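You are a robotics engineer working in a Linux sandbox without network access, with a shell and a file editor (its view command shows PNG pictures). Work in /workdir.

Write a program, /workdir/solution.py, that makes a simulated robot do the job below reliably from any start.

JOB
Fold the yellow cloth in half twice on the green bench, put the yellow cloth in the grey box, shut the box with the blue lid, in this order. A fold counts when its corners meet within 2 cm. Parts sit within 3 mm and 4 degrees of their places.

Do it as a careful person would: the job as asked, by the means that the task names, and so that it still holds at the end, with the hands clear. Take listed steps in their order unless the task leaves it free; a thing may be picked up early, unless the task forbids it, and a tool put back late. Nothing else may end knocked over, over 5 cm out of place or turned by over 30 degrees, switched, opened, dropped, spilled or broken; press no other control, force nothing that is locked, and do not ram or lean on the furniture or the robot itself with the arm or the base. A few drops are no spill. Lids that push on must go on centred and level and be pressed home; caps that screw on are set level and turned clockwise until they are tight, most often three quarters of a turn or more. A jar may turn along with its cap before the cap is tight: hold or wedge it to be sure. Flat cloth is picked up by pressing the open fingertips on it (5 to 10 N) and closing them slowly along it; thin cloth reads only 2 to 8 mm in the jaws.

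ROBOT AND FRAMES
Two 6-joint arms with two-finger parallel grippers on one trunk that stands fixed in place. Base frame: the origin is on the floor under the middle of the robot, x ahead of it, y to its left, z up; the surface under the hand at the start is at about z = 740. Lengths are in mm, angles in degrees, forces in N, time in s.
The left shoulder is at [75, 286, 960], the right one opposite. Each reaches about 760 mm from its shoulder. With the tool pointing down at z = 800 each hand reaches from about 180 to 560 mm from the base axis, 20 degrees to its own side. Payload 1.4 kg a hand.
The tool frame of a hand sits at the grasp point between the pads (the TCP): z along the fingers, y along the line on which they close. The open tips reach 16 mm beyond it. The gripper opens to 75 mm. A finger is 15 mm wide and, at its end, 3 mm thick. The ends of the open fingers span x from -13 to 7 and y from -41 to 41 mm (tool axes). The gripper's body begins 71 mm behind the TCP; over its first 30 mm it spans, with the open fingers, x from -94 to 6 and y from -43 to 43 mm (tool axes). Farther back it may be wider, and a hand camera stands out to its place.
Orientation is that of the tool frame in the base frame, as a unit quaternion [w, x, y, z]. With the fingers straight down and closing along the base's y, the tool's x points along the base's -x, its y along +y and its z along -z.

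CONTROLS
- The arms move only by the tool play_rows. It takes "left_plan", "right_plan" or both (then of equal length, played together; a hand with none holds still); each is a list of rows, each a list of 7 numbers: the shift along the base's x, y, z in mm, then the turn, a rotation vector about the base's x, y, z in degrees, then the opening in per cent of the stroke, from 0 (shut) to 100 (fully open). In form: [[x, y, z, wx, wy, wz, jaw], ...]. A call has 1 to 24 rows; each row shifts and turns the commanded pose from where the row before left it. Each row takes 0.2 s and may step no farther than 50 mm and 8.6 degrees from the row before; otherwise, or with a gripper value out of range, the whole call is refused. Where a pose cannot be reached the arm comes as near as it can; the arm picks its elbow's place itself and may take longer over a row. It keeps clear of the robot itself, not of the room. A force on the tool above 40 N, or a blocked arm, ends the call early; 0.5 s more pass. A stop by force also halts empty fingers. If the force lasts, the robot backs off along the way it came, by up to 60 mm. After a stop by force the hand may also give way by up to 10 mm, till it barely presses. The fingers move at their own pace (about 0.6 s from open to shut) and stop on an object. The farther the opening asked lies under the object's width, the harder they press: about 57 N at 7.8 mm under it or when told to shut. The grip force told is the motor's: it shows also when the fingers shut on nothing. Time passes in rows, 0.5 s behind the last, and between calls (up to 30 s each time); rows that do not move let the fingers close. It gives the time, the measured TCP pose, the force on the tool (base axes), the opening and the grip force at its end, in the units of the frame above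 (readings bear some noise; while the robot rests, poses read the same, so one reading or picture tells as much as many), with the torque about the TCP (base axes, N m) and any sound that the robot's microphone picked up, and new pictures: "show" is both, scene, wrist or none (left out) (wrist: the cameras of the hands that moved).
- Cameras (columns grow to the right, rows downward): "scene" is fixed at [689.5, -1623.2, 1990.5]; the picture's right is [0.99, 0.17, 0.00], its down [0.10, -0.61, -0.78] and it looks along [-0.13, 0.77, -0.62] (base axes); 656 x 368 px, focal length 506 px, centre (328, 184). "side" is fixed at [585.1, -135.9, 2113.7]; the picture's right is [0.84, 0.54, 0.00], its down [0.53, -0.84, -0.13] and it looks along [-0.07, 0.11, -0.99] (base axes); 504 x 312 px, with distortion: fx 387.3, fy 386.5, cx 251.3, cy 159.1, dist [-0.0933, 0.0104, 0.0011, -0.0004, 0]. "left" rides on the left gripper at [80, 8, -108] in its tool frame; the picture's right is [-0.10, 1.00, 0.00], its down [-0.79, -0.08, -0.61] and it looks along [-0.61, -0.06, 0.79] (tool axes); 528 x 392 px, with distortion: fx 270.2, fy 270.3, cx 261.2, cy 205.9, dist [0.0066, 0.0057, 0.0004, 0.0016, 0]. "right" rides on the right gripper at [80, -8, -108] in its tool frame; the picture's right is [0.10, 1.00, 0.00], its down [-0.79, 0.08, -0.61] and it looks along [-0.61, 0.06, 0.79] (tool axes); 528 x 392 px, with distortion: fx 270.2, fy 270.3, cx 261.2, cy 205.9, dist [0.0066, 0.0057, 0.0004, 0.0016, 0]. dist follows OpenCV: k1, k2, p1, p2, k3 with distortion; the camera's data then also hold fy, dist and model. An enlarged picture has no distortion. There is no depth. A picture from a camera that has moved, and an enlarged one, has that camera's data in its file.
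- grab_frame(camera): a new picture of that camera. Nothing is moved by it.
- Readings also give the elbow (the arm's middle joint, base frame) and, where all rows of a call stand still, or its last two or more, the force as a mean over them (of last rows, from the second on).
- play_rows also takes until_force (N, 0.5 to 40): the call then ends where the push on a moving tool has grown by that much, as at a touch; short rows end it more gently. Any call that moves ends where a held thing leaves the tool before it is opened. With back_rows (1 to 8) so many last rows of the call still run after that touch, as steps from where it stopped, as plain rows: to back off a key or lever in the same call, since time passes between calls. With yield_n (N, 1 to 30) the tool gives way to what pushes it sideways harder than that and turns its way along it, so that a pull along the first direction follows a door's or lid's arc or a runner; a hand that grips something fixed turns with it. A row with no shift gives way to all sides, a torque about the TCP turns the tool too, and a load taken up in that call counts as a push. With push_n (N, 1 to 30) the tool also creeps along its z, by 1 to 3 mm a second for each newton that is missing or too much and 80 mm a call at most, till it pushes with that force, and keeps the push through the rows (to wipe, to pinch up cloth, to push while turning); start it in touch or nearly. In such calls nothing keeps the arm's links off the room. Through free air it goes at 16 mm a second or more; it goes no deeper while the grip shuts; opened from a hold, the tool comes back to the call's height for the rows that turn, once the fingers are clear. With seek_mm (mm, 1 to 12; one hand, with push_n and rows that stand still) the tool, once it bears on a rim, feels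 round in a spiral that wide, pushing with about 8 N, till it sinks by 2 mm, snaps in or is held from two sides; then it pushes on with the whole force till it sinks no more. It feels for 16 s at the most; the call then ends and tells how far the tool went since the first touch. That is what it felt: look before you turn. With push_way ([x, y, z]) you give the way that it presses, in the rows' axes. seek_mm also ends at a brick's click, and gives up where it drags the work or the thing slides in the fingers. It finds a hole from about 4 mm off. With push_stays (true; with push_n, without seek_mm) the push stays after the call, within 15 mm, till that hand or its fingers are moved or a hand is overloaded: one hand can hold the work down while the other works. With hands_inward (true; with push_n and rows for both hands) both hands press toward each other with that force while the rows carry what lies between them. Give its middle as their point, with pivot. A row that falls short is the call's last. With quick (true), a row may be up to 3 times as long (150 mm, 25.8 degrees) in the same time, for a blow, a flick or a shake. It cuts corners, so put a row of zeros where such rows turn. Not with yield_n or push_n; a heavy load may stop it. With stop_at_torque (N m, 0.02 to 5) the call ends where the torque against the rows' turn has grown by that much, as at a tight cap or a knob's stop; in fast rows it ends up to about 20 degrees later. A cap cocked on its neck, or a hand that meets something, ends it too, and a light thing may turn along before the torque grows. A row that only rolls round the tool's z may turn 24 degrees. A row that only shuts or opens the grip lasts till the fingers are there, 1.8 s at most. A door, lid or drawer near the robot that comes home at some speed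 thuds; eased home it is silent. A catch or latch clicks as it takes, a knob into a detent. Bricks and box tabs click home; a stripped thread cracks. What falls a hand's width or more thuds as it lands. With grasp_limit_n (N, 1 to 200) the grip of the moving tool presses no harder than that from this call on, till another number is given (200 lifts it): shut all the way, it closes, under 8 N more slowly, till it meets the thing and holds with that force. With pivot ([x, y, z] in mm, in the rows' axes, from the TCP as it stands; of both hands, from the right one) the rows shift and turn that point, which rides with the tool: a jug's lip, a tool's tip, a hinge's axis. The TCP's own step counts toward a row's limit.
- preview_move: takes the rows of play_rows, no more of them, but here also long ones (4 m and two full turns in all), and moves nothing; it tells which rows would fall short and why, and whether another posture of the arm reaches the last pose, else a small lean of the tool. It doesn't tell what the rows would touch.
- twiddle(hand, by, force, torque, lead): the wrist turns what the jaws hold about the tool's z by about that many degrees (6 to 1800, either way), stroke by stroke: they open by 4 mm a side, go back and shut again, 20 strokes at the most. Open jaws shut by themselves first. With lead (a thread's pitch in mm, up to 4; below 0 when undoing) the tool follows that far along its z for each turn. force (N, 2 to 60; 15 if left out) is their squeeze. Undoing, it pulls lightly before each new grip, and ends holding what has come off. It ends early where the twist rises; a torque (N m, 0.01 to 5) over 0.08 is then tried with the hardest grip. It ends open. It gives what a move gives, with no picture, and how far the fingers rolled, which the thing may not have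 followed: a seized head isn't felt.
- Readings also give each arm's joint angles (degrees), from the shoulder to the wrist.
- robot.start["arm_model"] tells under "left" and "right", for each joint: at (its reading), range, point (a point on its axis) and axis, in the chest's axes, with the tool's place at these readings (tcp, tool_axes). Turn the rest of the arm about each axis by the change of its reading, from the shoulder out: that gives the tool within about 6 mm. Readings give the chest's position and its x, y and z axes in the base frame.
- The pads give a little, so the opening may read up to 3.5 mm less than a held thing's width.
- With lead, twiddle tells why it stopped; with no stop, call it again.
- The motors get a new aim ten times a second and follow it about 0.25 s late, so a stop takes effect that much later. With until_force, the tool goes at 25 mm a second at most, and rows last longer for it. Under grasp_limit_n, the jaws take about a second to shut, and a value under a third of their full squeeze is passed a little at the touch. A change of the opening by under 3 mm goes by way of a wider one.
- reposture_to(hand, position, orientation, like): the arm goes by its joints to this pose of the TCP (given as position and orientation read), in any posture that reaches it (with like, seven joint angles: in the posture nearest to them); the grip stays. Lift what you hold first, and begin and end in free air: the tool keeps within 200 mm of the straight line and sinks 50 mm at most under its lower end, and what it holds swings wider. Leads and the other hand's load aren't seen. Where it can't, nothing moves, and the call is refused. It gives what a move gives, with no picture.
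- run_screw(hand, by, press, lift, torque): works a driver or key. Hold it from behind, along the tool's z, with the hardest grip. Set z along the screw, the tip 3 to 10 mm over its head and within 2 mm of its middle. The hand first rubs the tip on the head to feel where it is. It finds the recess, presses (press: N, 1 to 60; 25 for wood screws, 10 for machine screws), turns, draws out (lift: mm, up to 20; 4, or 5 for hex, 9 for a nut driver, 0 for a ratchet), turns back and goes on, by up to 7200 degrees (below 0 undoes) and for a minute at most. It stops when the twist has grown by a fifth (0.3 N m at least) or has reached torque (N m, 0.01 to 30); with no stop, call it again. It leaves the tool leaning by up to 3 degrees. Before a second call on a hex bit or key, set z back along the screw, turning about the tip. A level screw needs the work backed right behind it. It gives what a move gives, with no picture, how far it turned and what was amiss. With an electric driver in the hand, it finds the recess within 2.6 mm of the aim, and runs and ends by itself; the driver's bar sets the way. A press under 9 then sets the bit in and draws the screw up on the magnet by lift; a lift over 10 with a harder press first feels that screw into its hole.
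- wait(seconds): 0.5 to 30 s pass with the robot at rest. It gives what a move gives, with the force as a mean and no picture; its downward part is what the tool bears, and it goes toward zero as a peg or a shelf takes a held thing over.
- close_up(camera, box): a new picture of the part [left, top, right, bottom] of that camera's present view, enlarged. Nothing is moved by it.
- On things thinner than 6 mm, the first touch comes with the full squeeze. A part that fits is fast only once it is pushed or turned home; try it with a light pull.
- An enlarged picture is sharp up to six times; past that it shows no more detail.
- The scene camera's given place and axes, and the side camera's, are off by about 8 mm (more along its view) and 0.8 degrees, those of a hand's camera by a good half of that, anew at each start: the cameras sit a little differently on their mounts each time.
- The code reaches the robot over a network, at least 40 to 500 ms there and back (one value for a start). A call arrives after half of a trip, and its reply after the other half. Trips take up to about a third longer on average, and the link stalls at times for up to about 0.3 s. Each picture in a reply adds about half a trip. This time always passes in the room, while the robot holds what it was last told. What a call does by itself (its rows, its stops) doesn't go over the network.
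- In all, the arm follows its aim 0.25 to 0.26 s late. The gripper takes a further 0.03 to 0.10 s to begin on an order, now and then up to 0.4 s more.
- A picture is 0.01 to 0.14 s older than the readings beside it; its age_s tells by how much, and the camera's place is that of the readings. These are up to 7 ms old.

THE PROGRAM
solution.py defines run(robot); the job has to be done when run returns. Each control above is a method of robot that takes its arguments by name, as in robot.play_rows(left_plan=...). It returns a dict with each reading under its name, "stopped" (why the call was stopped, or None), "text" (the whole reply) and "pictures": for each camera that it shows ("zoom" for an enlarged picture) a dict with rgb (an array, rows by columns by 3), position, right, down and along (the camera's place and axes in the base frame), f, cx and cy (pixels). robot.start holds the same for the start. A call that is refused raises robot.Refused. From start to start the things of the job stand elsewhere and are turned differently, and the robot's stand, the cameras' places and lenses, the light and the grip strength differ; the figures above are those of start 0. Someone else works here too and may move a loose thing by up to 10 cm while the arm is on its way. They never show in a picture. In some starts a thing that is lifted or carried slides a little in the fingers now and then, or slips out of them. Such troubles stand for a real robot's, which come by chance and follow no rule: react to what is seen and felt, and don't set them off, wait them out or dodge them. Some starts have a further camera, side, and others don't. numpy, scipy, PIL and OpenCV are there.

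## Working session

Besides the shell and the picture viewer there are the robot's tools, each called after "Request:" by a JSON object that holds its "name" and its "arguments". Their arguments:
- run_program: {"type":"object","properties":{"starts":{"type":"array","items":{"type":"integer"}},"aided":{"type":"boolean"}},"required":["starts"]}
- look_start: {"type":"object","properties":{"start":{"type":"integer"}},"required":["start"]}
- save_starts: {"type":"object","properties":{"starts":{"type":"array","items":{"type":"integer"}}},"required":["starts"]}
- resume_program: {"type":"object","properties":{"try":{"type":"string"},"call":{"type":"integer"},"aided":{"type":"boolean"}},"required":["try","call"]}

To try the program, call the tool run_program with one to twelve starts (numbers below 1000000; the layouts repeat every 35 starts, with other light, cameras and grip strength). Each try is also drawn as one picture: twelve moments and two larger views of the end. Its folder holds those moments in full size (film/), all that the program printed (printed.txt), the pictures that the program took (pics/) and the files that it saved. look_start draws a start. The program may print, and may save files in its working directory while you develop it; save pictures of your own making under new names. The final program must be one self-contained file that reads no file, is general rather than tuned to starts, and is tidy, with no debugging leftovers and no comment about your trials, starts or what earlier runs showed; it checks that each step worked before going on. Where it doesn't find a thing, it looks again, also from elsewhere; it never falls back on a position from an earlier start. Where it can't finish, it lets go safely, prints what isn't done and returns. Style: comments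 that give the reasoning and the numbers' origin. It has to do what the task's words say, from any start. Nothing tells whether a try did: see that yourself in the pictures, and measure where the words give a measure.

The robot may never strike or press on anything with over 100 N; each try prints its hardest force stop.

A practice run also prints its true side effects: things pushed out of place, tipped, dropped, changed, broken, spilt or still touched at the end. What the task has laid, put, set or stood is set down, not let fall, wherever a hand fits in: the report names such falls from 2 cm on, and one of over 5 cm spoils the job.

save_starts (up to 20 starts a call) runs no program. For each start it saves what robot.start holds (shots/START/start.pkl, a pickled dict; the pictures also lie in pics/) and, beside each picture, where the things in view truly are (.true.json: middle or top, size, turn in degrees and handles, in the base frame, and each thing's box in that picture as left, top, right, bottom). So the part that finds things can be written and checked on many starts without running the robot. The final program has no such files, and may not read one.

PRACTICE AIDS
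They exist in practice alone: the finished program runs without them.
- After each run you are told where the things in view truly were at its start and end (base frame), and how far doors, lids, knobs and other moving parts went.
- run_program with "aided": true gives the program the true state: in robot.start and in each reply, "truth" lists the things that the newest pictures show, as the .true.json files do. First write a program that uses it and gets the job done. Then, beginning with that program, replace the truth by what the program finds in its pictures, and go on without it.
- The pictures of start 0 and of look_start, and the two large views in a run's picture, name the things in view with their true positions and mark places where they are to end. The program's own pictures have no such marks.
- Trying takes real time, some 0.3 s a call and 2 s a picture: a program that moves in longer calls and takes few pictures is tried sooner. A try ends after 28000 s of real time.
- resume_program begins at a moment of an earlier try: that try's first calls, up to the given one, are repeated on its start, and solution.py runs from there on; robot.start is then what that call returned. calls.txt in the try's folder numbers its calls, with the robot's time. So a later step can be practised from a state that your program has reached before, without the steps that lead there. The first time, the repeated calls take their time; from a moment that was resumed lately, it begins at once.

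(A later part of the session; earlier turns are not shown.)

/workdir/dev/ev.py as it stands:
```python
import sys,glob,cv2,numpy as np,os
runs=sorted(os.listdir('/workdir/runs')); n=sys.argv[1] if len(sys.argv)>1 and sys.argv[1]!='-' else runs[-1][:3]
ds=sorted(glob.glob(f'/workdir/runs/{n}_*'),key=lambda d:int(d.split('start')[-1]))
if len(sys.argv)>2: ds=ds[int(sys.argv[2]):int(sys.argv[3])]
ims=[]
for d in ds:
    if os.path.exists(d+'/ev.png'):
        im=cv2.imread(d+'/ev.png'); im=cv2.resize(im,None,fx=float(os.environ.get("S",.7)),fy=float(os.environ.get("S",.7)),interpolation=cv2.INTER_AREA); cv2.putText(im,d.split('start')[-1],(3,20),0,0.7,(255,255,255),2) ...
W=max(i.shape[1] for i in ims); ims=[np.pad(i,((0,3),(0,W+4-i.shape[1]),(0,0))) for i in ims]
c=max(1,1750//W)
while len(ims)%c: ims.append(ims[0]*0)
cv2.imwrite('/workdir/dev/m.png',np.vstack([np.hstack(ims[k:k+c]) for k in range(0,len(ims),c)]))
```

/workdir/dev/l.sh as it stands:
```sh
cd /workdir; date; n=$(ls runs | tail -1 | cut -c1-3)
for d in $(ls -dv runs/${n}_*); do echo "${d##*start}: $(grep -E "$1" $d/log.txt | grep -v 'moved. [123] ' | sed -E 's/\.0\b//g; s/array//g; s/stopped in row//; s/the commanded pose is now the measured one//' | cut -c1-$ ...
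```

Request:
{"name": "run_program", "arguments": {"starts": [0,1,2,3,4,5,7,8,9,10,12,13], "aided": true}}

```text
start 0: the program ran to its end; ended at 101 s after 69 calls; force stops 0; side effects: gc cloth is still touched; picture: runs/075_start0/film.png
truly, at the start (base frame, mm): yellow cloth middle [379.0, -26.0, 741.0]; green bench top [549.0, 0.0, 740.0], turned -90.0 degrees; box top [400.0, -320.0, 744.0], turned -90.0 degrees; blue lid middle [392.0, 344.0, 758.0], turned -119.0 degrees; grey box middle [400.0, -320.0, 762.0], turned -90.0 degrees
truly, at the end (base frame, mm): yellow cloth middle [424.0, 4.0, 745.0]; green bench top [549.0, 0.0, 740.0], turned -90.0 degrees; box top [400.0, -320.0, 744.0], turned -90.0 degrees; blue lid middle [392.0, 344.0, 758.0], turned -119.0 degrees; grey box middle [400.0, -320.0, 762.0], turned -90.0 degrees

start 1: the program ran to its end; ended at 110 s after 74 calls; force stops 0; side effects: gc cloth is still touched; picture: runs/075_start1/film.png
truly, at the start (base frame, mm): yellow cloth middle [479.0, -72.0, 741.0]; green bench top [599.0, -50.0, 740.0], turned -90.0 degrees; box top [450.0, -370.0, 744.0], turned -90.0 degrees; blue lid middle [436.0, 246.0, 758.0], turned 1.0 degrees; grey box middle [450.0, -370.0, 762.0], turned -90.0 degrees
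truly, at the end (base frame, mm): yellow cloth middle [418.0, -60.0, 745.0]; green bench top [599.0, -50.0, 740.0], turned -90.0 degrees; box top [450.0, -370.0, 744.0], turned -90.0 degrees; blue lid middle [436.0, 246.0, 758.0], turned 1.0 degrees; grey box middle [450.0, -370.0, 762.0], turned -90.0 degrees

start 2: the program ran to its end; ended at 103 s after 76 calls; force stops 0; side effects: gc cloth is still touched; picture: runs/075_start2/film.png
truly, at the start (base frame, mm): yellow cloth middle [447.0, -26.0, 741.0]; green bench top [549.0, -50.0, 740.0], turned -90.0 degrees; box top [400.0, -370.0, 744.0], turned -90.0 degrees; blue lid middle [412.0, 326.0, 758.0], turned -103.0 degrees; grey box middle [400.0, -370.0, 762.0], turned -90.0 degrees
truly, at the end (base frame, mm): yellow cloth middle [407.0, 11.0, 744.0]; green bench top [549.0, -50.0, 740.0], turned -90.0 degrees; box top [400.0, -370.0, 744.0], turned -90.0 degrees; blue lid middle [412.0, 326.0, 758.0], turned -103.0 degrees; grey box middle [400.0, -370.0, 762.0], turned -90.0 degrees

start 3: the program ran to its end; ended at 119 s after 75 calls; force stops 0; side effects: gc cloth is still touched; picture: runs/075_start3/film.png
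truly, at the start (base frame, mm): yellow cloth middle [392.0, 21.0, 741.0]; green bench top [549.0, 0.0, 740.0], turned -90.0 degrees; box top [400.0, -320.0, 744.0], turned -90.0 degrees; blue lid middle [432.0, 356.0, 758.0], turned 54.0 degrees; grey box middle [400.0, -320.0, 762.0], turned -90.0 degrees
truly, at the end (base frame, mm): yellow cloth middle [412.0, 7.0, 744.0]; green bench top [549.0, 0.0, 740.0], turned -90.0 degrees; box top [400.0, -320.0, 744.0], turned -90.0 degrees; blue lid middle [432.0, 356.0, 758.0], turned 54.0 degrees; grey box middle [400.0, -320.0, 762.0], turned -90.0 degrees

start 4: the program ran to its end; ended at 102 s after 72 calls; force stops 0; side effects: gc cloth is still touched; picture: runs/075_start4/film.png
truly, at the start (base frame, mm): yellow cloth middle [375.0, 2.0, 741.0]; green bench top [549.0, 0.0, 740.0], turned -90.0 degrees; box top [400.0, -320.0, 744.0], turned -90.0 degrees; blue lid middle [519.0, 420.0, 758.0], turned 106.0 degrees; grey box middle [400.0, -320.0, 762.0], turned -90.0 degrees
truly, at the end (base frame, mm): yellow cloth middle [409.0, 17.0, 744.0]; green bench top [549.0, 0.0, 740.0], turned -90.0 degrees; box top [400.0, -320.0, 744.0], turned -90.0 degrees; blue lid middle [519.0, 420.0, 758.0], turned 106.0 degrees; grey box middle [400.0, -320.0, 762.0], turned -90.0 degrees

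start 5: the program ran to its end; ended at 160 s after 75 calls; force stops 0; side effects: gc cloth is still touched; picture: runs/075_start5/film.png
truly, at the start (base frame, mm): yellow cloth middle [485.0, -31.0, 741.0]; green bench top [649.0, 0.0, 740.0], turned -90.0 degrees; box top [500.0, -320.0, 744.0], turned -90.0 degrees; blue lid middle [489.0, 315.0, 758.0], turned -133.0 degrees; grey box middle [500.0, -320.0, 762.0], turned -90.0 degrees
truly, at the end (base frame, mm): yellow cloth middle [456.0, -4.0, 745.0]; green bench top [649.0, 0.0, 740.0], turned -90.0 degrees; box top [500.0, -320.0, 744.0], turned -90.0 degrees; blue lid middle [489.0, 315.0, 758.0], turned -133.0 degrees; grey box middle [500.0, -320.0, 762.0], turned -90.0 degrees

start 7: the program ran to its end; ended at 119 s after 73 calls; force stops 0; side effects: gc cloth is still touched; picture: runs/075_start7/film.png
truly, at the start (base frame, mm): yellow cloth middle [515.0, -38.0, 741.0]; green bench top [649.0, -50.0, 740.0], turned -90.0 degrees; box top [500.0, -370.0, 744.0], turned -90.0 degrees; blue lid middle [479.0, 251.0, 758.0], turned -159.0 degrees; grey box middle [500.0, -370.0, 762.0], turned -90.0 degrees
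truly, at the end (base frame, mm): yellow cloth middle [470.0, -53.0, 745.0]; green bench top [649.0, -50.0, 740.0], turned -90.0 degrees; box top [500.0, -370.0, 744.0], turned -90.0 degrees; blue lid middle [479.0, 251.0, 758.0], turned -159.0 degrees; grey box middle [500.0, -370.0, 762.0], turned -90.0 degrees

start 8: the program ran to its end; ended at 64 s after 47 calls; force stops 0; side effects: none; picture: runs/075_start8/film.png
truly, at the start (base frame, mm): yellow cloth middle [514.0, -42.0, 741.0]; green bench top [649.0, -50.0, 740.0], turned -90.0 degrees; box top [500.0, -370.0, 744.0], turned -90.0 degrees; blue lid middle [570.0, 317.0, 758.0], turned 94.0 degrees; grey box middle [500.0, -370.0, 762.0], turned -90.0 degrees
truly, at the end (base frame, mm): yellow cloth middle [456.0, 14.0, 742.0]; green bench top [649.0, -50.0, 740.0], turned -90.0 degrees; box top [500.0, -370.0, 744.0], turned -90.0 degrees; blue lid middle [570.0, 317.0, 758.0], turned 94.0 degrees; grey box middle [500.0, -370.0, 762.0], turned -90.0 degrees

start 9: the program ran to its end; ended at 91 s after 73 calls; force stops 0; side effects: gc cloth is still touched; picture: runs/075_start9/film.png
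truly, at the start (base frame, mm): yellow cloth middle [396.0, -46.0, 741.0]; green bench top [549.0, 0.0, 740.0], turned -90.0 degrees; box top [400.0, -320.0, 744.0], turned -90.0 degrees; blue lid middle [459.0, 301.0, 758.0], turned -161.0 degrees; grey box middle [400.0, -320.0, 762.0], turned -90.0 degrees
truly, at the end (base frame, mm): yellow cloth middle [422.0, -22.0, 745.0]; green bench top [549.0, 0.0, 740.0], turned -90.0 degrees; box top [400.0, -320.0, 744.0], turned -90.0 degrees; blue lid middle [459.0, 301.0, 758.0], turned -161.0 degrees; grey box middle [400.0, -320.0, 762.0], turned -90.0 degrees

start 10: the program ran to its end; ended at 118 s after 74 calls; force stops 0; side effects: gc cloth is still touched; picture: runs/075_start10/film.png
truly, at the start (base frame, mm): yellow cloth middle [380.0, -56.0, 741.0]; green bench top [549.0, -50.0, 740.0], turned -90.0 degrees; box top [400.0, -370.0, 744.0], turned -90.0 degrees; blue lid middle [454.0, 301.0, 758.0], turned 178.0 degrees; grey box middle [400.0, -370.0, 762.0], turned -90.0 degrees
truly, at the end (base frame, mm): yellow cloth middle [420.0, -1.0, 744.0]; green bench top [549.0, -50.0, 740.0], turned -90.0 degrees; box top [400.0, -370.0, 744.0], turned -90.0 degrees; blue lid middle [454.0, 301.0, 758.0], turned 178.0 degrees; grey box middle [400.0, -370.0, 762.0], turned -90.0 degrees

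start 12: the program ran to its end; ended at 109 s after 70 calls; force stops 0; side effects: gc cloth is still touched; picture: runs/075_start12/film.png
truly, at the start (base frame, mm): yellow cloth middle [458.0, -19.0, 741.0]; green bench top [599.0, 0.0, 740.0], turned -90.0 degrees; box top [450.0, -320.0, 744.0], turned -90.0 degrees; blue lid middle [472.0, 371.0, 758.0], turned 111.0 degrees; grey box middle [450.0, -320.0, 762.0], turned -90.0 degrees
truly, at the end (base frame, mm): yellow cloth middle [415.0, 10.0, 746.0]; green bench top [599.0, 0.0, 740.0], turned -90.0 degrees; box top [450.0, -320.0, 744.0], turned -90.0 degrees; blue lid middle [472.0, 371.0, 758.0], turned 111.0 degrees; grey box middle [450.0, -320.0, 762.0], turned -90.0 degrees

start 13: the program ran to its end; ended at 110 s after 76 calls; force stops 0; side effects: gc cloth is still touched; picture: runs/075_start13/film.png
truly, at the start (base frame, mm): yellow cloth middle [426.0, -17.0, 741.0]; green bench top [599.0, 0.0, 740.0], turned -90.0 degrees; box top [450.0, -320.0, 744.0], turned -90.0 degrees; blue lid middle [504.0, 355.0, 758.0], turned 124.0 degrees; grey box middle [450.0, -320.0, 762.0], turned -90.0 degrees
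truly, at the end (base frame, mm): yellow cloth middle [417.0, 12.0, 745.0]; green bench top [599.0, 0.0, 740.0], turned -90.0 degrees; box top [450.0, -320.0, 744.0], turned -90.0 degrees; blue lid middle [504.0, 355.0, 758.0], turned 124.0 degrees; grey box middle [450.0, -320.0, 762.0], turned -90.0 degrees
```

```bash
cd /workdir && W=90 bash dev/l.sh 'VAR|swept|TROUBLE|^extents|regrip|preview'; S=.54 python3 dev/ev.py -
```

```text
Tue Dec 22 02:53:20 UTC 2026
0: VAR {'sw': 9, 'swf': 2, 'oi': 4}|swept 3.92|extents [[135, 141], [134, None]] 1.7 2.2|regrip [132, 124] 3.2 1.9|
1: VAR {'sw': 15, 'swf': 2, 'oi': 4}|swept 5.07|extents [[133, 143], [136, None]] 1.7 6.7|regrip [127, 127] 8 6.6|
2: VAR {'sw': 9, 'swf': 5, 'oi': 4}|swept 3.44|extents [[139, 145], [144, None]] 1.8 6.4|regrip [136, 145] 2.6 1.9|
3: VAR {'sw': 15, 'swf': 5, 'oi': 4}|swept 4.8|extents [[144, 138], [135, None]] 2.1 7.5|regrip [144, 136] 42 1.8|
4: VAR {'sw': 9, 'swf': 2, 'oi': 4}|swept 3.81|extents [[134, 130], [133, None]] 3 7.1|regrip [124, 121] 4.1 1.7|
5: VAR {'sw': 15, 'swf': 2, 'oi': 4}|swept 8.44|extents [[134, 143], [135, 131]] 1.7 1.9|regrip [138, 136] 52 1.9|
7: VAR {'sw': 9, 'swf': 5, 'oi': 4}|swept 2.85|extents [[142, 130], [136, None]] 3.1 1.7|regrip [145, 126] 43 1.6|
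8: VAR {'sw': 15, 'swf': 5, 'oi': 4}|TROUBLE crash TypeError("unsupported operand type(s) for *: 'int' and 'NoneType'") ['run:1|
9: VAR {'sw': 9, 'swf': 2, 'oi': 4}|swept 3.19|extents [[141, 146], [133, None]] 1.9 1.7|regrip [144, 141] 42.9 1.6|
10: VAR {'sw': 15, 'swf': 2, 'oi': 4}|swept 6.59|extents [[136, 138], [139, None]] 1.6 1.7|regrip [141, 138] 52.1 1.6|
12: VAR {'sw': 9, 'swf': 5, 'oi': 4}|swept 3.71|extents [[142, 128], [132, 151]] 6.5 1.7|regrip [127, 112] 5.2 1.7|
13: VAR {'sw': 15, 'swf': 5, 'oi': 4}|swept 5.53|extents [[139, 129], [133, 134]] 3.6 1.8|regrip [126, 123] 4.2 1.8|
```

View /workdir/dev/m.png

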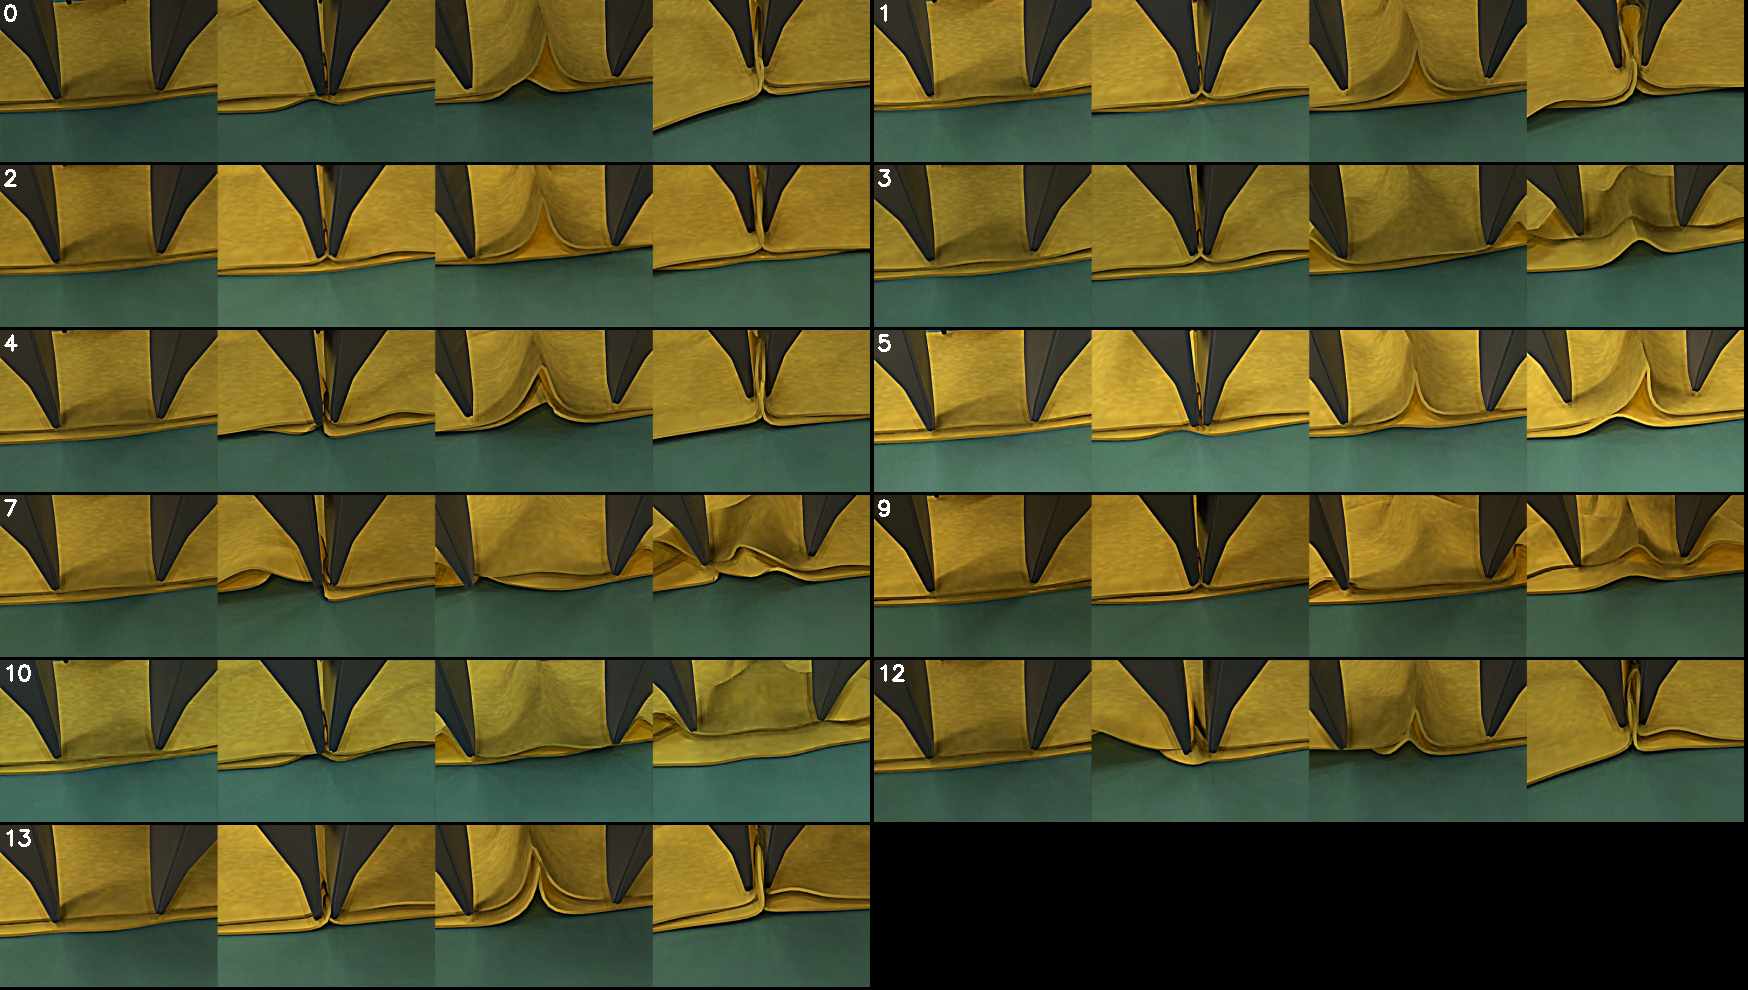

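```bash
cd /workdir && cp dev/e.py dev/e31.py; grep -n -i -B12 -A14 "nose" dev/e24.py | cut -c1-200 | head -70; for n in $(seq 25 50); do d=$(ls -d runs/0${n}_* 2>/dev/null | head -1); [ -n "$d" ] && echo "$n $(ls -d runs/0${n}_* | wc -l) $(grep -h '^VAR=' $d/solution.py | cut -c1-260)"; done
```

```text
25 8 VAR={1:(38,15,22,75,7),2:(38,25,22,75,15),12:(50,15,22,75,25),13:(50,25,22,50,25),14:(38,7,22,50,15),15:(38,15,14,60,20),20:(32,25,22,75,11),24:(44,20,22,40,25)}
26 6 VAR={1:[(35,25,8,10,(2,1),(2,0)),(50,40,8,10,(2,1),(2,0))],
27 8 VAR={1:{},2:dict(iron=20),12:dict(bite=22,opening=38),13:dict(bite=35,opening=50,iron=20),14:dict(lean=6,force=16),15:dict(back=-10),20:dict(force=8),24:dict(lean=2.5)}
28 6 VAR={1:{},2:dict(iron=20),12:dict(bite=22,opening=38),13:dict(bite=35,opening=50,iron=20),14:dict(lean=6,force=16),15:dict(back=-10),20:dict(force=8),24:dict(lean=2.5)}
29 1 
30 1 
31 6 VAR={1:{},2:dict(push=0,down=0),12:dict(oi=8),13:dict(oi=4),14:dict(opening=45),15:dict(opening=30)}
32 6 VAR={1:dict(width=141),2:dict(width=147),12:dict(width=147),13:dict(width=141),14:dict(width=152),15:dict(width=152)}
33 6 VAR={1:{},2:{},12:dict(up=(50,28,60)),13:dict(up=(50,28,60)),14:dict(bite=32,opening=40),15:dict(bite=32,opening=40)}
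34 1 
35 1 
36 1 
37 1 
38 1 
39 1 
40 1 VAR={1:{},2:{},12:dict(bite=24,opening=32),13:dict(bite=24,opening=32),14:dict(up=(50,65)),15:dict(up=(50,65),bite=17,opening=26)}
41 6 VAR={1:{},2:{},12:dict(bite=24,opening=32),13:dict(bite=24,opening=32),14:dict(up=(50,65)),15:dict(up=(50,65),bite=17,opening=26)}
42 6 VAR={1:[((30,22,3,15),(30,22,6,15)),((45,35,3,15),(45,35,6,15))],
43 6 VAR={2:{},3:{},12:dict(up=(50,26,60)),13:dict(up=(50,26,60)),14:dict(bite=22,opening=30),15:dict(bite=22,opening=30)}
44 6 VAR={1:{},2:{},12:dict(extra=15),13:dict(extra=15),14:dict(opening=40,extra=15),15:dict(opening=40,extra=15)}
45 1 VAR={1:{},2:{},12:dict(extra=15),13:dict(extra=15),14:dict(opening=40,extra=15),15:dict(opening=40,extra=15)}
46 1 VAR={1:{},2:{},12:dict(extra=15),13:dict(extra=15),14:dict(opening=40,extra=15),15:dict(opening=40,extra=15)}
47 6 VAR={1:{},2:{},12:{},13:dict(opening=40),14:dict(opening=40),15:dict(opening=40)}
48 1 
49 6 VAR={2:dict(off=6,drag1=15,deep=24),12:dict(off=6,drag1=15,deep=24,diag=25),15:dict(off=6,drag1=15,deep=24,diag=25),7:dict(off=6,drag1=30,deep=26),28:dict(off=6,drag1=30,deep=26,diag=25),16:dict(off=4,drag1=15)}
50 6 VAR={2:dict(opening=38),12:dict(opening=38,diag=25),15:dict(diag=25),7:dict(opening=38),28:dict(opening=38,diag=25),16:dict()}
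```

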